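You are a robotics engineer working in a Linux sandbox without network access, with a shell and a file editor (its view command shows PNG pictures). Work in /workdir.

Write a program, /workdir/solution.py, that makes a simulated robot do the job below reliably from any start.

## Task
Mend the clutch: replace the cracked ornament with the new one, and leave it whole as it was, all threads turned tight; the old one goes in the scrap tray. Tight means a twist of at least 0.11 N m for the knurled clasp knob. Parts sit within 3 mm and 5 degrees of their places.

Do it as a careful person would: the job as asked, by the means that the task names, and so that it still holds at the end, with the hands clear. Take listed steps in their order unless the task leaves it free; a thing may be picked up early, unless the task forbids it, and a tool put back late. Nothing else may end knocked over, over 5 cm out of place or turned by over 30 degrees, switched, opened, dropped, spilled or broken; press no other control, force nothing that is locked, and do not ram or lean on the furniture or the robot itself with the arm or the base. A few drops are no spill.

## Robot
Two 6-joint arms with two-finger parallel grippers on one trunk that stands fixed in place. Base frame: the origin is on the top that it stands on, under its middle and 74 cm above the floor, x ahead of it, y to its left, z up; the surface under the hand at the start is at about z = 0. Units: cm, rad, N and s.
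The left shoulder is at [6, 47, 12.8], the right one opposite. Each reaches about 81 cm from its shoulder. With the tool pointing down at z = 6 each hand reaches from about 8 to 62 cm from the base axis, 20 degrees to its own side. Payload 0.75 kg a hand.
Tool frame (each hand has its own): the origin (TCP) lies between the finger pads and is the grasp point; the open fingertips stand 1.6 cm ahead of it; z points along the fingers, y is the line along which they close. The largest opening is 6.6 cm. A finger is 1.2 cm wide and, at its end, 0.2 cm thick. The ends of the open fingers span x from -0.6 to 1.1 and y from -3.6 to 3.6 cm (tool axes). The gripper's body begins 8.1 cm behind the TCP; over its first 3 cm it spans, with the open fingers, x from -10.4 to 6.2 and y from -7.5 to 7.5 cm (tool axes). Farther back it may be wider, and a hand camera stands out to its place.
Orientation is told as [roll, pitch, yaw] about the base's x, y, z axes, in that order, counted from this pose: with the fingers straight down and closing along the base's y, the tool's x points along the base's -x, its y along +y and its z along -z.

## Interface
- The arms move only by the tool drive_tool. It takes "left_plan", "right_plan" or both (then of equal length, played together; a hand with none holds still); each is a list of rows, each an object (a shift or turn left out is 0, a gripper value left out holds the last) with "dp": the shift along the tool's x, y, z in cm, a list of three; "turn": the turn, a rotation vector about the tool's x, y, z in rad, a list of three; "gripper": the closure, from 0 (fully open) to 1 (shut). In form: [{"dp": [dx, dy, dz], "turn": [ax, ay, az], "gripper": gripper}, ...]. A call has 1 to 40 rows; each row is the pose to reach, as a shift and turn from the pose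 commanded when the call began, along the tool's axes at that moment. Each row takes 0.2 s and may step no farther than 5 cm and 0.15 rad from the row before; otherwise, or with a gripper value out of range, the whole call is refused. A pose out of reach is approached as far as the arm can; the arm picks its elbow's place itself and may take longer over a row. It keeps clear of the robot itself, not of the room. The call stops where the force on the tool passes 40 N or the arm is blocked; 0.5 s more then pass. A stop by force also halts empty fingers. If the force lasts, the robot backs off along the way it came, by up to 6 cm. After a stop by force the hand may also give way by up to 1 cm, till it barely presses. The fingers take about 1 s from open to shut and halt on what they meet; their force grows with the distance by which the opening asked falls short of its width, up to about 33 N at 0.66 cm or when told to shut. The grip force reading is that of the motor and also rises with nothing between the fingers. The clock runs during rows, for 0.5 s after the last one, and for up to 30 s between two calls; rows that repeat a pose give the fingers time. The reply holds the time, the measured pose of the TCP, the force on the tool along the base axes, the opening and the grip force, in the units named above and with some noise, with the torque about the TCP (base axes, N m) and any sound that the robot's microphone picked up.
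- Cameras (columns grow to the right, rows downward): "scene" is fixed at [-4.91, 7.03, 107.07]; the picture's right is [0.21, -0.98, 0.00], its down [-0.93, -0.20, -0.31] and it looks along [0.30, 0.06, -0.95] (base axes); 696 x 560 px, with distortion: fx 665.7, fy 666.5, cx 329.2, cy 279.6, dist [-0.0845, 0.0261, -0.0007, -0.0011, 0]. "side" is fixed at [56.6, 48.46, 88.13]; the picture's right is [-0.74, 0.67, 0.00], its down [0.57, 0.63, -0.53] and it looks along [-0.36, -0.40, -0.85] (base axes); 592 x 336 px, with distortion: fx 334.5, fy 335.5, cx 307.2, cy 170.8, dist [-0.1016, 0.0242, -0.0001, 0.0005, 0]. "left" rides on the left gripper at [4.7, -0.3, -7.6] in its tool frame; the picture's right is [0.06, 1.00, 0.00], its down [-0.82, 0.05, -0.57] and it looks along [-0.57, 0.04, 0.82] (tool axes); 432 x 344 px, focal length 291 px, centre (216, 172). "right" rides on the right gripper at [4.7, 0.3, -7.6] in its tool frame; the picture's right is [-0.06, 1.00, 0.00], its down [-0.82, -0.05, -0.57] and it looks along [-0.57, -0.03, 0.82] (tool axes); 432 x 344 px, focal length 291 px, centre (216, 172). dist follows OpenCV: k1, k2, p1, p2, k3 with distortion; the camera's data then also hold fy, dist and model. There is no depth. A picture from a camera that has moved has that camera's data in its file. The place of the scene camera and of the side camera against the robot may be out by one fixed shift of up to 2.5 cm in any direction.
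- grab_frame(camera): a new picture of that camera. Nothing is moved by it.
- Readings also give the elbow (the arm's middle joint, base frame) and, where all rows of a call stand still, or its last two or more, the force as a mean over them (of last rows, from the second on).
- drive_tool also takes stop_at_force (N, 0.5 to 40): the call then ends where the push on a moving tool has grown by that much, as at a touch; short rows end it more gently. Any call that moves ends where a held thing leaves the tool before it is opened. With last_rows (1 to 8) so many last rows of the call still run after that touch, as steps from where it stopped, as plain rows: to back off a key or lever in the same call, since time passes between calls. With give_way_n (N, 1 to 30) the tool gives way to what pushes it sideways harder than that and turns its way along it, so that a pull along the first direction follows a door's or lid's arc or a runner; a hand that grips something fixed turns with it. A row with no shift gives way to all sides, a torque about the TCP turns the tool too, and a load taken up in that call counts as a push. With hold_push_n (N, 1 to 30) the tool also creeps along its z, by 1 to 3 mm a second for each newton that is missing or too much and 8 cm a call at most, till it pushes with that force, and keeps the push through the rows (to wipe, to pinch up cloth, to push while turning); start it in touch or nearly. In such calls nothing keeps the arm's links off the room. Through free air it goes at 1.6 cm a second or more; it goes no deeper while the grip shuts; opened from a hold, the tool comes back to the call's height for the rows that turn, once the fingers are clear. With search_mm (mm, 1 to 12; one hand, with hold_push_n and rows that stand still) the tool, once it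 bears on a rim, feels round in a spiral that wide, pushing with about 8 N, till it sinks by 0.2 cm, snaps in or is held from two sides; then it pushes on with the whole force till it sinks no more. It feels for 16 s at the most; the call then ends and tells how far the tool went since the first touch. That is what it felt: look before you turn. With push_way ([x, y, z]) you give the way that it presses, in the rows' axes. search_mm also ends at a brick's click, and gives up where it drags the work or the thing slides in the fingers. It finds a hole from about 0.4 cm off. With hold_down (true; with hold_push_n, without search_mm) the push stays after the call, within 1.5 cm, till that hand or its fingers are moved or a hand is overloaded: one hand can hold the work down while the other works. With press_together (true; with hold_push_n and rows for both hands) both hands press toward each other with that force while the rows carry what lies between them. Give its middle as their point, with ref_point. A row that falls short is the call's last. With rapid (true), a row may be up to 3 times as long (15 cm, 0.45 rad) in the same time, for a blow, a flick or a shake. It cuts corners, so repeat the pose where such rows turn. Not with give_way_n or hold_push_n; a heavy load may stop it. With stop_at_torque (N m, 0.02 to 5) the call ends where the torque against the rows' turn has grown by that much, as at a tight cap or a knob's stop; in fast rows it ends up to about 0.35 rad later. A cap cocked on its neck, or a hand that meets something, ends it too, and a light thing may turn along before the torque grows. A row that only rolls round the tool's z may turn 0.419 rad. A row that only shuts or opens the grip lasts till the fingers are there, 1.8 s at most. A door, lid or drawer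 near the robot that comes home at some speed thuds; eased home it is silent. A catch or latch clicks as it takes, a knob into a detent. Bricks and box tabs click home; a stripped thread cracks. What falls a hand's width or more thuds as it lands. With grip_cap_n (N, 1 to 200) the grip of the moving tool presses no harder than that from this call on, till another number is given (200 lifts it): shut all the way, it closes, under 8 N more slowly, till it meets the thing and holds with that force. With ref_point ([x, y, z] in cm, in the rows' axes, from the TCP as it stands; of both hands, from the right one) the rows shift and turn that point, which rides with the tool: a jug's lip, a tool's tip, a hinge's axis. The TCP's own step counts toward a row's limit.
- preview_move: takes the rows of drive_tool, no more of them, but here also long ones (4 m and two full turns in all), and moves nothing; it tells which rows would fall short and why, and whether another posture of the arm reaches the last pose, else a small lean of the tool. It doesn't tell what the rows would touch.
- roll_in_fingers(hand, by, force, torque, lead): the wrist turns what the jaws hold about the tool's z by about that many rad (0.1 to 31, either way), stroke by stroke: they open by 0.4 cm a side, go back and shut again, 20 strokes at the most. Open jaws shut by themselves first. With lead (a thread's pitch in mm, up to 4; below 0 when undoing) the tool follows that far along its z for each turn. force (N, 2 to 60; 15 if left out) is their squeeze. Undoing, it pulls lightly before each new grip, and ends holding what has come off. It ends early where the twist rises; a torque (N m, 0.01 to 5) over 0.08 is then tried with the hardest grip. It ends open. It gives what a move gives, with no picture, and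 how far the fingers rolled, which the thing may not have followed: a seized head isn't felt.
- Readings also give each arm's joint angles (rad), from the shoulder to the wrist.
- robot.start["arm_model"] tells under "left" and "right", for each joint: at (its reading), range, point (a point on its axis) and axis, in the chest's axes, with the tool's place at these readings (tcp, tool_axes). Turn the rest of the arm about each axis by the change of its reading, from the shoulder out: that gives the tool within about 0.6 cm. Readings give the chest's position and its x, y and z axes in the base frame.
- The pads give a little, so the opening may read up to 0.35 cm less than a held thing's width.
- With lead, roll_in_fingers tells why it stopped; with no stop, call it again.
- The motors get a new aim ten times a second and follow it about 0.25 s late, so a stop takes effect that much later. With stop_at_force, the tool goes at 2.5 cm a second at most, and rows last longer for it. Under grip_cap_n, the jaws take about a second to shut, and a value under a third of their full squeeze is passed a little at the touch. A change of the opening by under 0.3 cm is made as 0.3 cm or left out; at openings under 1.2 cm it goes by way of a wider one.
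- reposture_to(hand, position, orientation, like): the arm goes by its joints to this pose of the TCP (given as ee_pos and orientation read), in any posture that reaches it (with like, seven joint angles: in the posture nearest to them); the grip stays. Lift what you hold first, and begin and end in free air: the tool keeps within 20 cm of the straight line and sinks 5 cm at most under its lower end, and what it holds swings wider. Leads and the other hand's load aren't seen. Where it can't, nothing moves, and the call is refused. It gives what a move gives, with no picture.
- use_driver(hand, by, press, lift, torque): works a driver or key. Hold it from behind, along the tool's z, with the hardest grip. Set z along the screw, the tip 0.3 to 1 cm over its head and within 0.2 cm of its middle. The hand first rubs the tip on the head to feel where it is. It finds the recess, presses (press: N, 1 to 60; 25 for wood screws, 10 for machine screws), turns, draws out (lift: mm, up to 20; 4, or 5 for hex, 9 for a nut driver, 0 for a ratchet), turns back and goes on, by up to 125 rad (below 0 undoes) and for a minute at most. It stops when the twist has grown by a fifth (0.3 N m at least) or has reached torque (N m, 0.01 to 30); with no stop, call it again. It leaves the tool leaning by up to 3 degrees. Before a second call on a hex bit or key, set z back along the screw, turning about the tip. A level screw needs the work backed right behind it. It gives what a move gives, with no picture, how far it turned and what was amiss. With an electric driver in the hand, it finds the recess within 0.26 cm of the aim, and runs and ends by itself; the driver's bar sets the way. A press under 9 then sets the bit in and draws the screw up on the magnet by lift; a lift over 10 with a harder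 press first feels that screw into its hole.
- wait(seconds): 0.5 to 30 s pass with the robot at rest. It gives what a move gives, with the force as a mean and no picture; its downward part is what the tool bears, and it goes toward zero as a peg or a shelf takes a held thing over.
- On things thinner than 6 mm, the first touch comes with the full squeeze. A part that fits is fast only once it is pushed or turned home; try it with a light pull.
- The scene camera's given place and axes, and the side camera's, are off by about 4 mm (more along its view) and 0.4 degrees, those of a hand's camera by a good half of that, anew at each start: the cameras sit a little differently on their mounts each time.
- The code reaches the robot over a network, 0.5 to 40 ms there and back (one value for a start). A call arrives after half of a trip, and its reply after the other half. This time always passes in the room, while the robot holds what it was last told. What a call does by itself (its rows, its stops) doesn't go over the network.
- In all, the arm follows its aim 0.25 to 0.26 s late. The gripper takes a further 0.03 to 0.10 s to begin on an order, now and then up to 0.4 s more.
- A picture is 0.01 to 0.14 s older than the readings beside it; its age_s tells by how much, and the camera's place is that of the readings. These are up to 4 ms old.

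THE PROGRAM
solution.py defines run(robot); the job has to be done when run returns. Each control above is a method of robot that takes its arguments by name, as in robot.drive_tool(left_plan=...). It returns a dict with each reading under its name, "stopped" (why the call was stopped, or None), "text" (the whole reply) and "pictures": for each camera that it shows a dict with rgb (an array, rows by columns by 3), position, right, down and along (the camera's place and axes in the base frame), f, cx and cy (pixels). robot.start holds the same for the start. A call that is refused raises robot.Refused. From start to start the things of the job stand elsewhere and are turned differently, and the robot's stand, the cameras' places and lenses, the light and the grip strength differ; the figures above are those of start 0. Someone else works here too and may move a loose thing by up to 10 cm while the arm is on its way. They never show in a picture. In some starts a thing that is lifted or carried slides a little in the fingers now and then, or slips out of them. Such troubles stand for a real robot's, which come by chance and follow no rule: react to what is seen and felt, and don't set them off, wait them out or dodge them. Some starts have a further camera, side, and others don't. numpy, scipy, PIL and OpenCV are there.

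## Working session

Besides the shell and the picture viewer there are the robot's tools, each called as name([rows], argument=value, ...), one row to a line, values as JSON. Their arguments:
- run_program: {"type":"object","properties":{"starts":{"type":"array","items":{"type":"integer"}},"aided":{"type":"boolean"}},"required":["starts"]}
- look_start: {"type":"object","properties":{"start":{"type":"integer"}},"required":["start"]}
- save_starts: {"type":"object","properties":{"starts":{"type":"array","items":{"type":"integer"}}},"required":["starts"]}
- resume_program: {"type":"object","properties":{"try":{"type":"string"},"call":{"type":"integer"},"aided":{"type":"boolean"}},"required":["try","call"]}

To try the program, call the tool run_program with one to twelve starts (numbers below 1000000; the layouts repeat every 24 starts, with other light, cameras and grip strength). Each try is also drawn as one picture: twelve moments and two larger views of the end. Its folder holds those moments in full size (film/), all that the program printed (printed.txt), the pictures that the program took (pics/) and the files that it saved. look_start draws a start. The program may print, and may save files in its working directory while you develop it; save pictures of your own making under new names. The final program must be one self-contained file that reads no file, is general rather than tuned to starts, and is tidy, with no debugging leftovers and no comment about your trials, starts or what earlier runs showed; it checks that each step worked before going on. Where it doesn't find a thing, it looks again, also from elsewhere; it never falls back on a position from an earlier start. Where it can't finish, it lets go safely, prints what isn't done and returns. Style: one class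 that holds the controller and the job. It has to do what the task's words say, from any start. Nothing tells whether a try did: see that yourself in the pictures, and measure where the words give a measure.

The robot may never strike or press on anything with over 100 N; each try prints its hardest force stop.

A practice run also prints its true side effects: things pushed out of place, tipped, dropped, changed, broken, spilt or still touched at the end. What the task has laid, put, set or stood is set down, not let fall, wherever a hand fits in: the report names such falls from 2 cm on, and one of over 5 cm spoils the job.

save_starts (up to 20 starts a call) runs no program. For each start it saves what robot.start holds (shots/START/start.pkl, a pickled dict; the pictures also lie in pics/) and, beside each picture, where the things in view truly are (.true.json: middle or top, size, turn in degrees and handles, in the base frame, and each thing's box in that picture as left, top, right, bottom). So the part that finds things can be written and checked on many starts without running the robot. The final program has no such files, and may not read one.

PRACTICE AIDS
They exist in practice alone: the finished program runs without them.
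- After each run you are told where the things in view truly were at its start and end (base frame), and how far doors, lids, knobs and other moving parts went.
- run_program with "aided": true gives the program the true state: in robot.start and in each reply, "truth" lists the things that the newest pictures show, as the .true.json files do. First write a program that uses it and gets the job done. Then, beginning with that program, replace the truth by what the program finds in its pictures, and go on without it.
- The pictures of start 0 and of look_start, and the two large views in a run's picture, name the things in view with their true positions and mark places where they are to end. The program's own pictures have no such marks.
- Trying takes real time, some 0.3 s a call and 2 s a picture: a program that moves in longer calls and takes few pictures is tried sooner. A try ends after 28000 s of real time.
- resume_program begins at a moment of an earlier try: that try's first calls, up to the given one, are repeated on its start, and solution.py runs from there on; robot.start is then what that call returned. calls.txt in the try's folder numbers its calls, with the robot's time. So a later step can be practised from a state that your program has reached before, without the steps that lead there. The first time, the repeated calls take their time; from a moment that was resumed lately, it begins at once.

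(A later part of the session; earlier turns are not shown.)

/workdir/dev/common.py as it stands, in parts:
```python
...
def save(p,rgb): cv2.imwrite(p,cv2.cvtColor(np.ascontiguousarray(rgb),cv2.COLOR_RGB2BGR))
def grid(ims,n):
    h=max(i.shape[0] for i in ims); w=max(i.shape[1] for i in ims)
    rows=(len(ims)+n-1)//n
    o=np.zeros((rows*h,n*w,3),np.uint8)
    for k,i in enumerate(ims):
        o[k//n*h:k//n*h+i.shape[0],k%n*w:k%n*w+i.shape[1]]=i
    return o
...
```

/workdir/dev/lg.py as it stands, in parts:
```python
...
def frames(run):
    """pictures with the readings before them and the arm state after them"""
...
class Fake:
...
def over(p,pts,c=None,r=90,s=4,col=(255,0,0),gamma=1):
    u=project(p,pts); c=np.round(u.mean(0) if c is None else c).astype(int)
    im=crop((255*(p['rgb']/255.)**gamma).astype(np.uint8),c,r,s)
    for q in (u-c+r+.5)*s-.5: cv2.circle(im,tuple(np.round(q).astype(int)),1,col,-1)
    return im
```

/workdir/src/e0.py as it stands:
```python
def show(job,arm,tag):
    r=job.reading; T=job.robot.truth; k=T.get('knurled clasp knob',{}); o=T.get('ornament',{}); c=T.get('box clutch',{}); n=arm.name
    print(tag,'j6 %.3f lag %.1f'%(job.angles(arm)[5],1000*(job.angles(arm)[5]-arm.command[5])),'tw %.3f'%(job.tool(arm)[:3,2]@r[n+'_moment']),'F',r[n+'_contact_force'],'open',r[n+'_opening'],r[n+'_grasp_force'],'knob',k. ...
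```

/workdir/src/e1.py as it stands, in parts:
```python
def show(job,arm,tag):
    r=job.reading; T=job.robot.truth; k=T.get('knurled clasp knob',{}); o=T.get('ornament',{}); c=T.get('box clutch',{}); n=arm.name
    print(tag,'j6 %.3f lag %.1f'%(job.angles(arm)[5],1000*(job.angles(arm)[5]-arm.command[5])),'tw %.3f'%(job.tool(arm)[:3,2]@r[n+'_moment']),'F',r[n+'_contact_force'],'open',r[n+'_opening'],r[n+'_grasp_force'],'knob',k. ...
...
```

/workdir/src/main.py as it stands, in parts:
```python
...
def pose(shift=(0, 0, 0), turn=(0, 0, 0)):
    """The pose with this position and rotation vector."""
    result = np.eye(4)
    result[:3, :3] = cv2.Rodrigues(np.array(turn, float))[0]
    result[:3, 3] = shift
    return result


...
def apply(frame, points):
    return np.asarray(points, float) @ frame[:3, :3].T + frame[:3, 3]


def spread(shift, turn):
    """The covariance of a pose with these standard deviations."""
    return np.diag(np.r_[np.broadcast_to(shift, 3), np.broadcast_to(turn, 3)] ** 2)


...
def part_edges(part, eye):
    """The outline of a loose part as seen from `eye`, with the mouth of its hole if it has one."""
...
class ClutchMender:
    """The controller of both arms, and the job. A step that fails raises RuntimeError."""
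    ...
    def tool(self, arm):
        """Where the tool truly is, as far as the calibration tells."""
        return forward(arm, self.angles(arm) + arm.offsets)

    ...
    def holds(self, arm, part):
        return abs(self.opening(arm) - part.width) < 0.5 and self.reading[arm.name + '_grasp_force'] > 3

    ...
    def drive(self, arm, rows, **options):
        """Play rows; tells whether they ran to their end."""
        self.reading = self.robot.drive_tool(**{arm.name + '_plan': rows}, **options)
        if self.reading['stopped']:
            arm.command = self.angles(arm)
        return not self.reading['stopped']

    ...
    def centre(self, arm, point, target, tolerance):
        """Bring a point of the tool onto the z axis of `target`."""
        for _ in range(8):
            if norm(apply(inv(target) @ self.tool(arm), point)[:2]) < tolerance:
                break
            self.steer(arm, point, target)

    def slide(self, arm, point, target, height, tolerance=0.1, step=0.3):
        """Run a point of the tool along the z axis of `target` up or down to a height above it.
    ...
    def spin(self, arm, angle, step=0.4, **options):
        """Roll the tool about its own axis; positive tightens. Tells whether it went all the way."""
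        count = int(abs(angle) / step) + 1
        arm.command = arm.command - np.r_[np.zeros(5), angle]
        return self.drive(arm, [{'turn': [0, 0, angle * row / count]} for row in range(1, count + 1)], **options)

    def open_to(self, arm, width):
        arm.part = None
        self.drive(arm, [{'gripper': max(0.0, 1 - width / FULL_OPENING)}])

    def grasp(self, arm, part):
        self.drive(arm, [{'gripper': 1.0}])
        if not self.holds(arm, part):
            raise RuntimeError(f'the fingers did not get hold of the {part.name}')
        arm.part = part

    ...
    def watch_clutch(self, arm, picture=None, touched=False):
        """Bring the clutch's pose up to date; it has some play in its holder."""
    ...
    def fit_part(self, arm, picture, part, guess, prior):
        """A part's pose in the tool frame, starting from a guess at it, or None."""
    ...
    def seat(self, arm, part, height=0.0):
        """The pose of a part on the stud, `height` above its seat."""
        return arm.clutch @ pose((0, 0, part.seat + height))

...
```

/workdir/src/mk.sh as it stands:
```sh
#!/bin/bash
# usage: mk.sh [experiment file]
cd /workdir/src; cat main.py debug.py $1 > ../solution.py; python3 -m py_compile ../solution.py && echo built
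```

resume_program(try="012_start0", call=57, aided=true)

```text
start 0: the program ran to its end; ended at 152 s after 38 calls; force stops 0; side effects: clasp knob is still touched; picture: runs/013_start0/film.png
truly, at the start (base frame, cm): ornament middle [36.8, -8.2, 1.0], turned -28.0 degrees; knurled clasp knob middle [19.0, 10.0, 15.1], turned -90.0 degrees; cracked ornament middle [19.0, 10.0, 13.1], turned -90.0 degrees; scrap tray top [30.2, 29.9, 0.4], turned -72.0 degrees; scrap tray middle [30.2, 29.9, 1.3], turned -72.0 degrees; box clutch middle [19.0, 10.0, 8.0], turned -90.0 degrees; leaflet middle [61.6, 14.7, 13.3], turned -95.0 degrees; ribbon reel middle [65.8, 55.0, 1.3], turned -40.0 degrees
truly, at the end (base frame, cm): ornament middle [36.8, -8.2, 1.0], turned -28.0 degrees; knurled clasp knob middle [18.9, 9.9, 15.7], turned 8.0 degrees; cracked ornament middle [18.8, 9.9, 13.1], turned -90.0 degrees; scrap tray top [30.2, 29.9, 0.4], turned -72.0 degrees; box clutch middle [18.9, 9.9, 8.0], turned -90.0 degrees; scrap tray middle [30.2, 29.9, 1.3], turned -72.0 degrees; leaflet middle [61.6, 14.7, 13.3], turned -95.0 degrees; repair ticket middle [55.4, -23.0, 3.1], turned -90.0 degrees
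pen 2.23 33.1 knob [18.8, 9.9, 15.7] 64.0 1 orn -28.0 cl [18.9, 9.9, 8.0] -90.0 0 tool [-0.17 -0.13  3.99] None []
s14 j6 2.012 lag 1861.5 tw -0.090 F [0.4, 0.7, -0.3] open 2.23 32.8 knob [18.9, 9.9, 15.7] 60.0 1 orn -28.0 cl [18.9, 9.9, 8.0] -90.0 0 tool [-0.09 -0.13  3.99] None []
s15 j6 1.943 lag 1862.5 tw -0.080 F [0.1, 0.4, -0.6] open 2.23 32.6 knob [18.8, 9.9, 15.7] 56.0 1 orn -28.0 cl [18.9, 9.9, 8.0] -90.0 0 tool [-0.1  -0.11  3.99] None []
s16 j6 1.873 lag 1862.5 tw -0.060 F [0.4, 0.8, 0.0] open 2.23 32.8 knob [18.9, 9.9, 15.7] 52.0 1 orn -28.0 cl [18.9, 9.9, 8.0] -90.0 0 tool [-0.09 -0.13  3.99] None []
s17 j6 1.801 lag 1860.5 tw -0.050 F [0.1, 0.1, -0.3] open 2.23 33.5 knob [18.9, 9.9, 15.7] 48.0 1 orn -28.0 cl [18.9, 9.9, 8.0] -90.0 0 tool [-0.09 -0.13  3.99] None []
s18 j6 1.731 lag 1860.5 tw -0.040 F [0.4, 4.3, 0.2] open 2.23 33.0 knob [18.9, 9.9, 15.7] 44.0 1 orn -28.0 cl [18.9, 9.9, 8.0] -90.0 0 tool [-0.1  -0.11  3.99] None []
s19 j6 1.660 lag 1859.5 tw -0.070 F [0.1, -0.5, 1.1] open 2.23 33.3 knob [18.9, 9.9, 15.7] 40.0 1 orn -28.0 cl [18.9, 9.9, 8.0] -90.0 0 tool [-0.09 -0.13  3.99] None []
s20 j6 1.590 lag 1859.5 tw -0.070 F [1.5, -0.3, -0.1] open 2.23 33.4 knob [18.9, 9.9, 15.7] 36.0 1 orn -28.0 cl [18.9, 9.9, 8.0] -90.0 0 tool [-0.11 -0.13  3.99] None []
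s21 j6 1.524 lag 1863.5 tw -0.080 F [0.2, -1.1, 1.2] open 2.23 33.3 knob [18.9, 9.9, 15.7] 32.0 1 orn -28.0 cl [18.9, 9.9, 8.0] -90.0 0 tool [-0.05 -0.12  3.99] None []
s22 j6 1.456 lag 1865.5 tw -0.070 F [-0.1, 3.9, 0.2] open 2.23 33.2 knob [18.9, 9.9, 15.7] 29.0 1 orn -28.0 cl [18.9, 9.9, 8.0] -90.0 0 tool [-0.1  -0.11  3.99] None []
s23 j6 1.384 lag 1863.5 tw -0.080 F [0.1, -0.1, 1.5] open 2.23 33.2 knob [18.9, 9.9, 15.7] 24.0 1 orn -28.0 cl [18.9, 9.9, 8.0] -90.0 0 tool [-0.09 -0.13  3.99] None []
s24 j6 1.314 lag 1863.5 tw -0.100 F [0.2, 0.9, 0.2] open 2.23 32.9 knob [18.9, 9.9, 15.7] 20.0 1 orn -28.0 cl [18.9, 9.9, 8.0] -90.0 0 tool [-0.13 -0.14  3.99] None []
s25 j6 1.243 lag 1862.5 tw -0.110 F [0.2, 0.3, 0.2] open 2.23 32.7 knob [18.9, 9.9, 15.7] 16.0 1 orn -28.0 cl [18.9, 9.9, 8.0] -90.0 0 tool [-0.13 -0.12  3.99] None []
s26 j6 1.171 lag 1860.5 tw -0.040 F [1.4, 0.0, -0.4] open 2.23 32.9 knob [18.9, 9.9, 15.7] 12.0 1 orn -28.0 cl [18.9, 9.9, 8.0] -90.0 0 tool [-0.12 -0.14  3.99] None []
s27 j6 1.105 lag 1864.5 tw -0.060 F [0.3, 0.5, 0.3] open 2.23 32.4 knob [18.9, 9.9, 15.7] 8.0 1 orn -28.0 cl [18.9, 9.9, 8.0] -90.0 0 tool [-0.12 -0.17  4.05] None []
real 72 cpu 1 sim 152.1
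```

```bash
cd /workdir; d=$(ls -d runs/* | tail -1); echo $d; head -5 runs/012_start0/calls.txt; tail -2 runs/012_start0/calls.txt; grep -v '^\[' $d/printed.txt | cut -c1-260
```

```text
runs/013_start0
1 1.4 s drive_tool
2 2.3 s drive_tool
3 2.3 s grab_frame
4 2.9 s grab_frame
5 3.3 s grab_frame
348 392.0 s drive_tool
349 392.8 s drive_tool
still j6 2.670 lag 4469.5 tw 0.100 F [1.7, 4.4, -2.4] open 2.36 33.3 knob [18.8, 9.9, 15.6] 120.0 0 orn -28.0 cl [18.9, 9.9, 8.0] -90.0 0 tool [-0.09  0.05  3.62] None []
still j6 2.670 lag 4469.5 tw 0.070 F [-1.0, 4.2, -2.4] open 2.36 32.7 knob [18.8, 9.9, 15.6] 120.0 0 orn -28.0 cl [18.9, 9.9, 8.0] -90.0 0 tool [-0.1   0.08  3.62] None []
still j6 2.670 lag 4469.5 tw 0.070 F [0.7, 3.1, -2.1] open 2.36 32.8 knob [18.8, 9.9, 15.7] 120.0 0 orn -28.0 cl [18.9, 9.9, 8.0] -90.0 0 tool [-0.1   0.08  3.62] None []
still j6 2.672 lag 4471.5 tw 0.090 F [1.4, 3.7, -1.6] open 2.36 33.1 knob [18.8, 9.8, 15.7] 120.0 0 orn -28.0 cl [18.9, 9.9, 8.0] -90.0 0 tool [-0.1   0.06  3.65] None []
time: 99.2
left_ee_pos: [18.73, 9.29, 15.84]
left_orientation: [-0.056, -0.007, 1.389]
left_contact_force: [1.4, 3.7, -1.6]
left_mean force: [0.26, 3.8, -2.05]
left_moment: [-0.07, 0.01, -0.09]
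left_opening: 2.36
left_grasp_force: 33.1
left_joint angles: [1.271, 0.136, 0.0, 1.634, -0.052, 1.351, 2.672]
left_elbow: [8.89, 37.5, 41.68]
right_ee_pos: [27.92, -44.95, 27.99]
right_orientation: [0.0, 0.0, 0.0]
right_contact_force: [0.5, -0.6, -0.5]
right_mean force: [0.26, -0.2, 0.16]
right_moment: [-0.01, -0.01, 0.02]
right_opening: 6.6
right_grasp_force: 0.1
right_joint angles: [0.093, -0.443, 0.0, 1.829, 0.0, 1.756, 0.093]
right_elbow: [-1.4, -47.71, 42.5]
left joints allow a turn about the tool's z of: [5.585, -0.349]
chest position: [0.01, -0.02, 12.81]
chest axes: [[1.0, 0.0, 0.0], [0.0, 1.0, 0.0], [0.0, 0.0, 1.0]]
wait j6 2.672 lag 4471.5 tw 0.040 F [0.8, 3.7, -1.5] open 2.36 32.3 knob [18.8, 9.8, 15.7] 120.0 0 orn -28.0 cl [18.9, 9.9, 8.0] -90.0 0 tool [-0.06  0.07  3.65] None []
wait j6 2.672 lag 4471.5 tw 0.079 F [1.2, 3.4, -1.8] open 2.36 32.9 knob [18.8, 9.8, 15.7] 120.0 0 orn -28.0 cl [18.9, 9.9, 8.0] -90.0 0 tool [-0.06  0.07  3.65] None []
wait j6 2.672 lag 4471.5 tw 0.070 F [-0.3, 3.2, -1.0] open 2.36 33.2 knob [18.9, 9.8, 15.7] 120.0 0 orn -28.0 cl [18.9, 9.9, 8.0] -90.0 0 tool [-0.06  0.07  3.65] None []
open j6 2.674 lag 4473.5 tw 0.070 F [0.0, 2.9, -2.6] open 3.67 0.1 knob [18.9, 9.9, 15.6] 118.0 0 orn -28.0 cl [18.9, 9.9, 8.0] -90.0 0 tool [-0.11 -0.04  3.7 ] None []
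      !! 9 drive_tool None ['left hand out of reach, approached as far as the arm can']
grasp j6 3.058 lag 1857.5 tw -0.000 F [0.3, 1.9, 0.3] open 2.23 33.3 knob [18.8, 9.9, 15.6] 120.0 0 orn -28.0 cl [18.9, 9.9, 8.0] -90.0 0 tool [-0.19 -0.11  3.84] None []
s0 j6 2.990 lag 1859.5 tw -0.000 F [0.0, 2.6, -0.3] open 2.23 33.5 knob [18.8, 9.9, 15.6] 116.0 1 orn -28.0 cl [18.9, 9.9, 8.0] -90.0 0 tool [-0.17 -0.16  3.9 ] None []
s1 j6 2.922 lag 1861.5 tw -0.090 F [-0.2, 0.5, 0.3] open 2.23 32.9 knob [18.8, 9.9, 15.6] 112.0 1 orn -28.0 cl [18.9, 9.9, 8.0] -90.0 0 tool [-0.17 -0.16  3.9 ] None []
s2 j6 2.852 lag 1861.5 tw -0.090 F [-1.0, 1.9, -0.1] open 2.23 33.2 knob [18.8, 9.9, 15.6] 108.0 1 orn -28.0 cl [18.9, 9.9, 8.0] -90.0 0 tool [-0.17 -0.16  3.9 ] None []
s3 j6 2.786 lag 1865.5 tw -0.070 F [0.4, 0.1, -0.2] open 2.23 32.7 knob [18.8, 9.9, 15.6] 104.0 0 orn -28.0 cl [18.9, 9.9, 8.0] -90.0 0 tool [-0.13 -0.15  3.9 ] None []
s4 j6 2.712 lag 1861.5 tw -0.060 F [0.2, 1.8, 0.1] open 2.23 33.1 knob [18.8, 9.9, 15.7] 100.0 0 orn -28.0 cl [18.9, 9.9, 8.0] -90.0 0 tool [-0.14 -0.13  3.93] None []
s5 j6 2.646 lag 1865.5 tw -0.040 F [0.9, 1.2, 0.6] open 2.23 32.8 knob [18.8, 9.9, 15.7] 96.0 0 orn -28.0 cl [18.9, 9.9, 8.0] -90.0 0 tool [-0.14 -0.13  3.93] None []
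s6 j6 2.574 lag 1863.5 tw -0.110 F [0.2, -0.4, 0.4] open 2.23 32.9 knob [18.8, 9.9, 15.7] 92.0 1 orn -28.0 cl [18.9, 9.9, 8.0] -90.0 0 tool [-0.14 -0.13  3.93] None []
s7 j6 2.503 lag 1862.5 tw -0.110 F [0.6, -0.7, 0.5] open 2.23 33.0 knob [18.8, 9.9, 15.7] 88.0 1 orn -28.0 cl [18.9, 9.9, 8.0] -90.0 0 tool [-0.17 -0.14  3.93] None []
s8 j6 2.429 lag 1858.5 tw -0.090 F [-0.9, 0.9, -0.5] open 2.23 33.1 knob [18.8, 9.9, 15.7] 84.0 0 orn -28.0 cl [18.9, 9.9, 8.0] -90.0 0 tool [-0.19 -0.11  3.93] None []
s9 j6 2.361 lag 1860.5 tw -0.040 F [-0.4, 1.2, 0.0] open 2.23 32.9 knob [18.8, 9.9, 15.7] 80.0 1 orn -28.0 cl [18.9, 9.9, 8.0] -90.0 0 tool [-0.17 -0.14  3.93] None []
s10 j6 2.293 lag 1862.5 tw -0.080 F [-1.6, 3.3, -0.1] open 2.23 33.4 knob [18.8, 9.9, 15.7] 76.0 0 orn -28.0 cl [18.9, 9.9, 8.0] -90.0 0 tool [-0.19 -0.09  3.93] None []
s11 j6 2.222 lag 1861.5 tw -0.080 F [-0.3, 0.5, 0.4] open 2.23 32.4 knob [18.8, 9.9, 15.7] 72.0 1 orn -28.0 cl [18.9, 9.9, 8.0] -90.0 0 tool [-0.17 -0.15  3.99] None []
s12 j6 2.152 lag 1861.5 tw -0.120 F [0.6, -0.4, 0.3] open 2.23 33.4 knob [18.8, 9.9, 15.7] 68.0 1 orn -28.0 cl [18.9, 9.9, 8.0] -90.0 0 tool [-0.17 -0.15  3.99] None []
s13 j6 2.082 lag 1861.5 tw -0.030 F [-1.4, 3.9, -0.6] open 2.23 33.1 knob [18.8, 9.9, 15.7] 64.0 1 orn -28.0 cl [18.9, 9.9, 8.0] -90.0 0 tool [-0.17 -0.13  3.99] None []
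s14 j6 2.012 lag 1861.5 tw -0.090 F [0.4, 0.7, -0.3] open 2.23 32.8 knob [18.9, 9.9, 15.7] 60.0 1 orn -28.0 cl [18.9, 9.9, 8.0] -90.0 0 tool [-0.09 -0.13  3.99] None []
s15 j6 1.943 lag 1862.5 tw -0.080 F [0.1, 0.4, -0.6] open 2.23 32.6 knob [18.8, 9.9, 15.7] 56.0 1 orn -28.0 cl [18.9, 9.9, 8.0] -90.0 0 tool [-0.1  -0.11  3.99] None []
s16 j6 1.873 lag 1862.5 tw -0.060 F [0.4, 0.8, 0.0] open 2.23 32.8 knob [18.9, 9.9, 15.7] 52.0 1 orn -28.0 cl [18.9, 9.9, 8.0] -90.0 0 tool [-0.09 -0.13  3.99] None []
s17 j6 1.801 lag 1860.5 tw -0.050 F [0.1, 0.1, -0.3] open 2.23 33.5 knob [18.9, 9.9, 15.7] 48.0 1 orn -28.0 cl [18.9, 9.9, 8.0] -90.0 0 tool [-0.09 -0.13  3.99] None []
s18 j6 1.731 lag 1860.5 tw -0.040 F [0.4, 4.3, 0.2] open 2.23 33.0 knob [18.9, 9.9, 15.7] 44.0 1 orn -28.0 cl [18.9, 9.9, 8.0] -90.0 0 tool [-0.1  -0.11  3.99] None []
s19 j6 1.660 lag 1859.5 tw -0.070 F [0.1, -0.5, 1.1] open 2.23 33.3 knob [18.9, 9.9, 15.7] 40.0 1 orn -28.0 cl [18.9, 9.9, 8.0] -90.0 0 tool [-0.09 -0.13  3.99] None []
s20 j6 1.590 lag 1859.5 tw -0.070 F [1.5, -0.3, -0.1] open 2.23 33.4 knob [18.9, 9.9, 15.7] 36.0 1 orn -28.0 cl [18.9, 9.9, 8.0] -90.0 0 tool [-0.11 -0.13  3.99] None []
s21 j6 1.524 lag 1863.5 tw -0.080 F [0.2, -1.1, 1.2] open 2.23 33.3 knob [18.9, 9.9, 15.7] 32.0 1 orn -28.0 cl [18.9, 9.9, 8.0] -90.0 0 tool [-0.05 -0.12  3.99] None []
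s22 j6 1.456 lag 1865.5 tw -0.070 F [-0.1, 3.9, 0.2] open 2.23 33.2 knob [18.9, 9.9, 15.7] 29.0 1 orn -28.0 cl [18.9, 9.9, 8.0] -90.0 0 tool [-0.1  -0.11  3.99] None []
s23 j6 1.384 lag 1863.5 tw -0.080 F [0.1, -0.1, 1.5] open 2.23 33.2 knob [18.9, 9.9, 15.7] 24.0 1 orn -28.0 cl [18.9, 9.9, 8.0] -90.0 0 tool [-0.09 -0.13  3.99] None []
s24 j6 1.314 lag 1863.5 tw -0.100 F [0.2, 0.9, 0.2] open 2.23 32.9 knob [18.9, 9.9, 15.7] 20.0 1 orn -28.0 cl [18.9, 9.9, 8.0] -90.0 0 tool [-0.13 -0.14  3.99] None []
s25 j6 1.243 lag 1862.5 tw -0.110 F [0.2, 0.3, 0.2] open 2.23 32.7 knob [18.9, 9.9, 15.7] 16.0 1 orn -28.0 cl [18.9, 9.9, 8.0] -90.0 0 tool [-0.13 -0.12  3.99] None []
s26 j6 1.171 lag 1860.5 tw -0.040 F [1.4, 0.0, -0.4] open 2.23 32.9 knob [18.9, 9.9, 15.7] 12.0 1 orn -28.0 cl [18.9, 9.9, 8.0] -90.0 0 tool [-0.12 -0.14  3.99] None []
s27 j6 1.105 lag 1864.5 tw -0.060 F [0.3, 0.5, 0.3] open 2.23 32.4 knob [18.9, 9.9, 15.7] 8.0 1 orn -28.0 cl [18.9, 9.9, 8.0] -90.0 0 tool [-0.12 -0.17  4.05] None []
real 72 cpu 1 sim 152.1
```

```bash
cd /workdir; cat src/e0.py > src/e1.py; cat >> src/e1.py <<'E'
RESUME=('012_start0',)
def mean(job,arm,n=4):
    v=[]
    for i in range(n):
        job.reading=job.robot.wait(seconds=0.5); v.append(job.tool(arm)[:3,2]@job.reading['left_moment'])
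    return np.mean(v)
def experiment(job):
    arm=job.arms[0]; knob=job.knob
    show(job,arm,'%.3f'%mean(job,arm,8))
    job.open_to(arm,knob.width+1.2); show(job,arm,'open'); job.spin(arm,-3); job.grasp(arm,knob); show(job,arm,'grasp')
    for i in range(22):
        arm.command[5]-=0.07; job.drive(arm,[{'turn':[0,0,0.07]}]*2); extra=[k for k in job.reading if not k.startswith(('left','right','chest'))]; t=job.reading['text']
        show(job,arm,'s%d %.3f'%(i,mean(job,arm,3)))
        if set(extra)-{'time','stopped','text','pictures','truth'}: print(extra, t[-400:])
E
src/mk.sh e1.py
```

```text
built
```

resume_program(try="012_start0", call=349, aided=true)

```text
start 0: the program ran to its end; ended at 492 s after 99 calls; force stops 0; side effects: clasp knob is still touched; picture: runs/014_start0/film.png
truly, at the start (base frame, cm): ornament middle [36.8, -8.2, 1.0], turned -28.0 degrees; knurled clasp knob middle [19.0, 10.0, 15.1], turned -90.0 degrees; cracked ornament middle [19.0, 10.0, 13.1], turned -90.0 degrees; scrap tray top [30.2, 29.9, 0.4], turned -72.0 degrees; scrap tray middle [30.2, 29.9, 1.3], turned -72.0 degrees; box clutch middle [19.0, 10.0, 8.0], turned -90.0 degrees; leaflet middle [61.6, 14.7, 13.3], turned -95.0 degrees; ribbon reel middle [65.8, 55.0, 1.3], turned -40.0 degrees
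truly, at the end (base frame, cm): ornament middle [19.3, 9.5, 13.6], turned 28.0 degrees; knurled clasp knob middle [19.4, 9.3, 15.6], turned 24.0 degrees; cracked ornament middle [30.8, 29.2, 1.4], turned -118.0 degrees; scrap tray top [30.2, 29.9, 0.4], turned -72.0 degrees; box clutch middle [19.2, 9.7, 8.5], turned -90.0 degrees; scrap tray middle [30.2, 29.9, 1.3], turned -72.0 degrees; leaflet middle [61.6, 14.7, 13.3], turned -95.0 degrees; repair ticket middle [55.4, -23.0, 3.1], turned -90.0 degrees
: the held thing left the tool; the commanded pose is now the measured one
s8 -0.078 j6 0.586 lag 5.0 tw -0.089 F [-0.2, 1.3, 2.5] open 0.0 22.8 knob [19.7, 9.6, 15.4] 24.0 3 orn 28.0 cl [19.3, 9.8, 8.4] -90.0 3 tool [-0.6   0.91  3.71] None []
s9 -0.082 j6 0.511 lag 0.0 tw -0.089 F [-0.5, 2.2, 2.8] open 0.0 23.3 knob [19.6, 9.6, 15.4] 24.0 3 orn 28.0 cl [19.3, 9.8, 8.3] -90.0 3 tool [-0.58  0.97  3.65] None []
s10 -0.088 j6 0.440 lag -1.0 tw -0.098 F [-2.0, 4.5, 1.2] open 0.0 22.6 knob [19.6, 9.6, 15.4] 24.0 3 orn 28.0 cl [19.3, 9.8, 8.4] -90.0 3 tool [-0.62  0.96  3.69] None []
s11 -0.085 j6 0.375 lag 4.0 tw -0.104 F [-1.1, 5.2, -1.1] open 0.0 23.0 knob [19.6, 9.6, 15.4] 24.0 3 orn 28.0 cl [19.3, 9.8, 8.4] -90.0 3 tool [-0.57  0.94  3.71] None []
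s12 -0.052 j6 0.302 lag 1.0 tw -0.079 F [-0.9, 3.6, 2.0] open 0.0 22.8 knob [19.6, 9.6, 15.4] 24.0 3 orn 28.0 cl [19.3, 9.8, 8.4] -90.0 3 tool [-0.51  1.    3.75] None []
s13 -0.105 j6 0.243 lag 12.0 tw -0.135 F [-1.7, 3.0, 1.3] open 0.0 23.9 knob [19.6, 9.6, 15.4] 24.0 3 orn 28.0 cl [19.3, 9.8, 8.4] -90.0 3 tool [-0.47  1.01  3.75] None []
s14 -0.116 j6 0.164 lag 3.0 tw -0.106 F [-1.1, 4.2, 2.3] open 0.0 23.3 knob [19.6, 9.5, 15.4] 24.0 3 orn 28.0 cl [19.3, 9.8, 8.4] -90.0 3 tool [-0.47  1.01  3.75] None []
s15 -0.111 j6 0.098 lag 7.0 tw -0.117 F [-1.7, 3.6, 1.5] open 0.0 22.5 knob [19.6, 9.5, 15.5] 24.0 3 orn 28.0 cl [19.3, 9.8, 8.4] -90.0 3 tool [-0.52  1.04  3.75] None []
s16 -0.102 j6 0.026 lag 5.0 tw -0.106 F [-0.9, 4.2, 2.1] open 0.0 23.0 knob [19.5, 9.5, 15.5] 24.0 3 orn 28.0 cl [19.2, 9.8, 8.4] -90.0 3 tool [-0.49  1.09  3.75] None []
s17 -0.096 j6 -0.040 lag 9.0 tw -0.097 F [-1.0, 5.1, 2.3] open 0.0 23.3 knob [19.5, 9.5, 15.5] 24.0 3 orn 28.0 cl [19.2, 9.7, 8.4] -90.0 3 tool [-0.5   1.11  3.75] None []
s18 -0.117 j6 -0.110 lag 9.0 tw -0.123 F [-1.0, 4.0, 4.1] open 0.0 22.6 knob [19.5, 9.4, 15.5] 24.0 3 orn 28.0 cl [19.2, 9.7, 8.5] -90.0 3 tool [-0.5   1.11  3.83] None []
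s19 -0.086 j6 -0.183 lag 6.0 tw -0.096 F [-1.8, 5.2, 5.6] open 0.0 22.8 knob [19.5, 9.4, 15.5] 24.0 3 orn 28.0 cl [19.2, 9.7, 8.5] -90.0 3 tool [-0.5   1.11  3.83] None []
s20 -0.074 j6 -0.257 lag 2.0 tw -0.057 F [-0.8, 6.0, 4.5] open 0.0 22.7 knob [19.4, 9.4, 15.5] 24.0 3 orn 28.0 cl [19.2, 9.7, 8.5] -90.0 3 tool [-0.43  1.14  3.83] None []
s21 -0.103 j6 -0.326 lag 3.0 tw -0.086 F [-1.6, 5.7, 4.3] open 0.0 23.2 knob [19.4, 9.3, 15.6] 24.0 3 orn 28.0 cl [19.2, 9.7, 8.5] -90.0 3 tool [-0.43  1.14  3.9 ] None []
real 119 cpu 1 sim 492.5
```

```bash
cd /workdir; d=$(ls -d runs/* | tail -1); echo $d; grep -v '^\[[0-9]' $d/printed.txt | cut -c1-200 | head -14
```

```text
runs/014_start0
-0.177 j6 -1.785 lag 14.5 tw -0.139 F [0.4, -2.8, 0.0] open 2.24 33.0 knob [18.5, 10.1, 15.2] 25.0 2 orn 28.0 cl [18.8, 10.1, 8.1] -90.0 2 tool [-0.54  0.04  3.43] None []
open j6 -1.794 lag 5.5 tw -0.040 F [-0.1, -1.9, 0.6] open 3.64 0.0 knob [19.0, 10.1, 15.1] 25.0 0 orn 28.0 cl [19.0, 10.1, 8.0] -90.0 0 tool [-0.54  0.04  3.43] None []
grasp j6 1.197 lag -3.5 tw 0.173 F [-1.5, 2.6, -0.6] open 2.16 33.2 knob [19.1, 10.1, 15.1] 26.0 0 orn 29.0 cl [19.1, 10.1, 8.0] -90.0 0 tool [-0.61  0.15  3.43] None []
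s0 -0.140 j6 1.148 lag 17.5 tw -0.126 F [-1.0, -0.4, 2.9] open 2.15 32.5 knob [19.1, 10.1, 15.1] 26.0 0 orn 28.0 cl [19.1, 10.1, 8.0] -90.0 0 tool [-0.58  0.22  3.45] None []
s1 -0.193 j6 1.073 lag 12.5 tw -0.155 F [-2.4, 2.0, 0.2] open 2.13 33.3 knob [19.1, 10.0, 15.1] 22.0 0 orn 28.0 cl [19.1, 10.0, 8.0] -90.0 0 tool [-0.58  0.22  3.43] None []
s2 -0.149 j6 1.005 lag 14.5 tw -0.125 F [-2.1, 0.2, 1.1] open 2.1 33.2 knob [19.1, 10.0, 15.1] 21.0 0 orn 28.0 cl [19.1, 10.0, 8.0] -90.0 0 tool [-0.58  0.22  3.43] None []
s3 -0.015 j6 0.934 lag 13.5 tw -0.036 F [-0.5, -0.3, 2.2] open 2.04 32.9 knob [19.2, 10.0, 15.1] 22.0 1 orn 28.0 cl [19.1, 10.0, 8.0] -90.0 1 tool [-0.59  0.31  3.37] None []
s4 -0.119 j6 0.867 lag 16.5 tw -0.128 F [-0.6, 1.5, 1.0] open 1.97 32.4 knob [19.2, 9.9, 15.1] 21.0 1 orn 28.0 cl [19.1, 9.9, 8.0] -90.0 1 tool [-0.64  0.35  3.45] None []
s5 -0.083 j6 0.799 lag 18.5 tw -0.093 F [-2.0, 4.3, -0.3] open 1.9 32.9 knob [19.2, 9.9, 15.1] 21.0 1 orn 28.0 cl [19.1, 9.9, 8.0] -90.0 1 tool [-0.66  0.42  3.43] None []
s6 -0.181 j6 0.730 lag 19.5 tw -0.167 F [-2.5, 4.7, 2.5] open 1.87 32.7 knob [19.3, 9.9, 15.1] 21.0 1 orn 28.0 cl [19.2, 9.9, 8.0] -90.0 1 tool [-0.66  0.55  3.45] None []
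      !! 40 drive_tool stopped in row 2 (left hand): the held thing left the tool; the commanded pose is now the measured one []
s7 0.003 j6 0.651 lag 0.0 tw -0.014 F [-0.6, 3.6, -0.8] open 0.0 23.4 knob [19.7, 9.6, 15.4] 24.0 3 orn 28.0 cl [19.3, 9.8, 8.4] -90.0 3 tool [-0.67  0.89  3.71] None []
['stopped', 'text', 'time', 'stopped in row 2 (left hand)', 'truth', 'pictures'] ing: 6.6
right_grasp_force: 0.0
```

```bash
cd /workdir; cat src/e0.py > src/e1.py; cat >> src/e1.py <<'E'
RESUME=('012_start0',)
def mean(job,arm,n=4):
    v=[]
    for i in range(n):
        job.reading=job.robot.wait(seconds=0.5); v.append(job.tool(arm)[:3,2]@job.reading['left_moment'])
    return np.mean(v)
def experiment(job):
    arm=job.arms[0]; knob=job.knob
    job.open_to(arm,6.6); show(job,arm,'open'); job.spin(arm,-3)
    job.watch_clutch(arm,touched=True)
    job.slide(arm,knob.grip,job.seat(arm,knob),0.1); job.centre(arm,knob.grip,arm.clutch,0.06); show(job,arm,'centred')
    job.grasp(arm,knob); show(job,arm,'grasp')
    for i in range(30):
        arm.command[5]-=0.06; job.drive(arm,[{'turn':[0,0,0.06]}]); extra=[k for k in job.reading if not k.startswith(('left','right','chest'))]; t=job.reading['text']
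        show(job,arm,'s%d'%i); print('        rest %.3f'%mean(job,arm,2))
        if set(extra)-{'time','stopped','text','pictures','truth'}: print(extra, t[-200:])
        if not job.holds(arm,knob): break
E
src/mk.sh e1.py
```

```text
built
```

resume_program(try="012_start0", call=349, aided=true)

```text
start 0: the program ran to its end; ended at 446 s after 59 calls; force stops 0; side effects: clasp knob is still touched; picture: runs/015_start0/film.png
truly, at the start (base frame, cm): ornament middle [36.8, -8.2, 1.0], turned -28.0 degrees; knurled clasp knob middle [19.0, 10.0, 15.1], turned -90.0 degrees; cracked ornament middle [19.0, 10.0, 13.1], turned -90.0 degrees; scrap tray top [30.2, 29.9, 0.4], turned -72.0 degrees; scrap tray middle [30.2, 29.9, 1.3], turned -72.0 degrees; box clutch middle [19.0, 10.0, 8.0], turned -90.0 degrees; leaflet middle [61.6, 14.7, 13.3], turned -95.0 degrees; ribbon reel middle [65.8, 55.0, 1.3], turned -40.0 degrees
truly, at the end (base frame, cm): ornament middle [19.5, 9.7, 13.4], turned 28.0 degrees; knurled clasp knob middle [19.6, 9.6, 15.4], turned 12.0 degrees; cracked ornament middle [30.8, 29.2, 1.4], turned -118.0 degrees; scrap tray top [30.2, 29.9, 0.4], turned -72.0 degrees; box clutch middle [19.3, 9.8, 8.4], turned -90.0 degrees; scrap tray middle [30.2, 29.9, 1.3], turned -72.0 degrees; leaflet middle [61.6, 14.7, 13.3], turned -95.0 degrees; repair ticket middle [55.4, -23.0, 3.1], turned -90.0 degrees
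[-0.07 -0.    4.18] None []
        rest -0.254
s1 j6 1.101 lag 21.7 tw -0.361 F [-0.9, 1.5, 0.1] open 2.33 32.9 knob [19.0, 10.1, 15.1] 19.0 0 orn 28.0 cl [19.0, 10.1, 8.0] -91.0 0 tool [-0.05 -0.04  4.18] None []
        rest -0.261
s2 j6 1.042 lag 22.7 tw -0.417 F [-1.1, 0.0, 0.2] open 2.33 33.3 knob [19.0, 10.1, 15.1] 17.0 0 orn 28.0 cl [19.0, 10.1, 8.0] -91.0 0 tool [-0.07 -0.    4.18] None []
        rest -0.304
s3 j6 0.986 lag 26.7 tw -0.430 F [-2.9, 1.1, 0.0] open 2.34 32.8 knob [19.0, 10.1, 15.1] 15.0 0 orn 28.0 cl [19.0, 10.1, 8.0] -91.0 0 tool [-0.07 -0.    4.18] None []
        rest -0.314
s4 j6 0.925 lag 25.7 tw -0.477 F [-2.4, 0.2, -0.2] open 2.35 33.0 knob [19.0, 10.1, 15.1] 13.0 0 orn 28.0 cl [19.0, 10.1, 8.0] -91.0 0 tool [-0.11  0.02  4.18] None []
        rest -0.298
s5 j6 0.862 lag 22.7 tw -0.466 F [-0.7, 1.2, 0.2] open 2.36 32.9 knob [19.0, 10.1, 15.1] 13.0 0 orn 28.0 cl [19.0, 10.1, 8.0] -91.0 0 tool [-0.16  0.05  4.18] None []
        rest -0.279
s6 j6 0.803 lag 23.7 tw -0.421 F [-0.4, -3.6, 2.7] open 2.36 32.9 knob [19.1, 10.1, 15.1] 12.0 0 orn 28.0 cl [19.0, 10.1, 8.0] -91.0 0 tool [-0.13  0.08  4.2 ] None []
        rest -0.273
s7 j6 0.737 lag 17.7 tw -0.331 F [-1.6, 1.0, -0.5] open 2.36 32.4 knob [19.1, 10.1, 15.1] 12.0 1 orn 28.0 cl [19.1, 10.1, 8.0] -91.0 1 tool [-0.16  0.16  4.14] None []
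        rest -0.216
s8 j6 0.668 lag 8.7 tw -0.105 F [-0.1, -1.0, 0.6] open 2.33 32.9 knob [19.2, 10.0, 15.1] 12.0 1 orn 28.0 cl [19.1, 10.0, 8.0] -90.0 1 tool [-0.12  0.18  4.14] None []
        rest -0.083
s9 j6 0.611 lag 11.7 tw -0.155 F [-0.7, -2.2, 1.7] open 2.28 33.1 knob [19.3, 9.9, 15.1] 12.0 1 orn 28.0 cl [19.1, 9.9, 8.1] -90.0 1 tool [-0.08  0.19  4.14] None []
        rest -0.113
s10 j6 0.553 lag 13.7 tw -0.182 F [0.0, -0.3, 0.4] open 2.24 32.8 knob [19.3, 9.9, 15.1] 12.0 1 orn 28.0 cl [19.2, 9.9, 8.1] -90.0 1 tool [-0.06  0.2   4.18] None []
        rest -0.141
s11 j6 0.499 lag 19.7 tw -0.282 F [-1.2, -0.2, 3.1] open 2.22 32.9 knob [19.4, 9.9, 15.1] 12.0 2 orn 28.0 cl [19.2, 9.9, 8.1] -90.0 2 tool [-0.04  0.26  4.18] None []
        rest -0.205
s12 j6 0.442 lag 22.7 tw -0.326 F [-2.1, 2.8, 0.3] open 2.21 32.8 knob [19.4, 9.9, 15.1] 12.0 1 orn 28.0 cl [19.2, 9.9, 8.1] -90.0 1 tool [-0.06  0.33  4.15] None []
        rest -0.256
s13 j6 0.375 lag 15.7 tw -0.302 F [-1.3, 5.0, 1.9] open 2.2 32.6 knob [19.4, 9.9, 15.1] 12.0 2 orn 28.0 cl [19.2, 9.9, 8.1] -90.0 2 tool [-0.08  0.38  4.15] None []
        rest 0.056
real 60 cpu 1 sim 446.3
```

```bash
cd /workdir; d=$(ls -d runs/* | tail -1); echo $d; grep -v '^\[[0-9]' $d/printed.txt | cut -c1-180 | head -40
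```

```text
runs/015_start0
open j6 -1.792 lag 7.5 tw -0.059 F [0.3, -1.7, 0.9] open 6.56 0.1 knob [19.0, 10.1, 15.1] 25.0 0 orn 28.0 cl [19.0, 10.1, 8.0] -90.0 0 tool [-0.55  0.13  3.51] None []
centred j6 1.204 lag 4.7 tw -0.024 F [-0.6, -0.2, -0.9] open 6.56 0.0 knob [19.0, 10.1, 15.1] 25.0 0 orn 28.0 cl [19.0, 10.1, 8.0] -90.0 0 tool [-0.02  0.11  4.12] None []
grasp j6 1.206 lag 6.7 tw -0.038 F [0.6, -1.5, 0.3] open 2.33 33.1 knob [19.0, 10.1, 15.1] 25.0 0 orn 28.0 cl [19.0, 10.1, 8.0] -90.0 0 tool [0.01 0.02 4.18] None []
s0 j6 1.157 lag 17.7 tw -0.364 F [-0.6, -1.1, 0.4] open 2.33 33.4 knob [19.0, 10.1, 15.1] 22.0 0 orn 28.0 cl [19.0, 10.1, 8.0] -91.0 0 tool [-0.07 -0.    4.18] None []
        rest -0.254
s1 j6 1.101 lag 21.7 tw -0.361 F [-0.9, 1.5, 0.1] open 2.33 32.9 knob [19.0, 10.1, 15.1] 19.0 0 orn 28.0 cl [19.0, 10.1, 8.0] -91.0 0 tool [-0.05 -0.04  4.18] None []
        rest -0.261
s2 j6 1.042 lag 22.7 tw -0.417 F [-1.1, 0.0, 0.2] open 2.33 33.3 knob [19.0, 10.1, 15.1] 17.0 0 orn 28.0 cl [19.0, 10.1, 8.0] -91.0 0 tool [-0.07 -0.    4.18] None []
        rest -0.304
s3 j6 0.986 lag 26.7 tw -0.430 F [-2.9, 1.1, 0.0] open 2.34 32.8 knob [19.0, 10.1, 15.1] 15.0 0 orn 28.0 cl [19.0, 10.1, 8.0] -91.0 0 tool [-0.07 -0.    4.18] None []
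        rest -0.314
s4 j6 0.925 lag 25.7 tw -0.477 F [-2.4, 0.2, -0.2] open 2.35 33.0 knob [19.0, 10.1, 15.1] 13.0 0 orn 28.0 cl [19.0, 10.1, 8.0] -91.0 0 tool [-0.11  0.02  4.18] None []
        rest -0.298
s5 j6 0.862 lag 22.7 tw -0.466 F [-0.7, 1.2, 0.2] open 2.36 32.9 knob [19.0, 10.1, 15.1] 13.0 0 orn 28.0 cl [19.0, 10.1, 8.0] -91.0 0 tool [-0.16  0.05  4.18] None []
        rest -0.279
s6 j6 0.803 lag 23.7 tw -0.421 F [-0.4, -3.6, 2.7] open 2.36 32.9 knob [19.1, 10.1, 15.1] 12.0 0 orn 28.0 cl [19.0, 10.1, 8.0] -91.0 0 tool [-0.13  0.08  4.2 ] None []
        rest -0.273
s7 j6 0.737 lag 17.7 tw -0.331 F [-1.6, 1.0, -0.5] open 2.36 32.4 knob [19.1, 10.1, 15.1] 12.0 1 orn 28.0 cl [19.1, 10.1, 8.0] -91.0 1 tool [-0.16  0.16  4.14] None []
        rest -0.216
s8 j6 0.668 lag 8.7 tw -0.105 F [-0.1, -1.0, 0.6] open 2.33 32.9 knob [19.2, 10.0, 15.1] 12.0 1 orn 28.0 cl [19.1, 10.0, 8.0] -90.0 1 tool [-0.12  0.18  4.14] None []
        rest -0.083
s9 j6 0.611 lag 11.7 tw -0.155 F [-0.7, -2.2, 1.7] open 2.28 33.1 knob [19.3, 9.9, 15.1] 12.0 1 orn 28.0 cl [19.1, 9.9, 8.1] -90.0 1 tool [-0.08  0.19  4.14] None []
        rest -0.113
s10 j6 0.553 lag 13.7 tw -0.182 F [0.0, -0.3, 0.4] open 2.24 32.8 knob [19.3, 9.9, 15.1] 12.0 1 orn 28.0 cl [19.2, 9.9, 8.1] -90.0 1 tool [-0.06  0.2   4.18] None []
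        rest -0.141
s11 j6 0.499 lag 19.7 tw -0.282 F [-1.2, -0.2, 3.1] open 2.22 32.9 knob [19.4, 9.9, 15.1] 12.0 2 orn 28.0 cl [19.2, 9.9, 8.1] -90.0 2 tool [-0.04  0.26  4.18] None []
        rest -0.205
s12 j6 0.442 lag 22.7 tw -0.326 F [-2.1, 2.8, 0.3] open 2.21 32.8 knob [19.4, 9.9, 15.1] 12.0 1 orn 28.0 cl [19.2, 9.9, 8.1] -90.0 1 tool [-0.06  0.33  4.15] None []
        rest -0.256
s13 j6 0.375 lag 15.7 tw -0.302 F [-1.3, 5.0, 1.9] open 2.2 32.6 knob [19.4, 9.9, 15.1] 12.0 2 orn 28.0 cl [19.2, 9.9, 8.1] -90.0 2 tool [-0.08  0.38  4.15] None []
        rest 0.056
real 60 cpu 1 sim 446.3
```

```bash
cd /workdir/dev; cat > k1.py <<'E'
from lg import *
st,F=frames('011_start0'); j=ClutchMender(Fake(st)); ims=[]
for f in F:
    if f.n in (18,21,67,233,240,248,260,268,292):
        arm=f.after or f.before; j.reading=f.read
        if f.n in (18,21): g=inv(j.tool(arm))@arm.clutch@pose((0,0,3))
        elif f.n in (233,240): g=j.fit_part(f.before,f.p,j.knob,inv(j.tool(arm))@pose((6.4,13,1.45)),spread((.4,.4,.25),.002))
        else: g=arm.held
        fr=inv(arm.mount)@g
        ims.append(over(f.p,apply(fr,part_edges(j.knob,inv(fr)[:3,3])[:,0]),r=50,s=5))
save('g0.png',grid(ims,3))
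E
python3 k1.py
```

```text
(no output)
```

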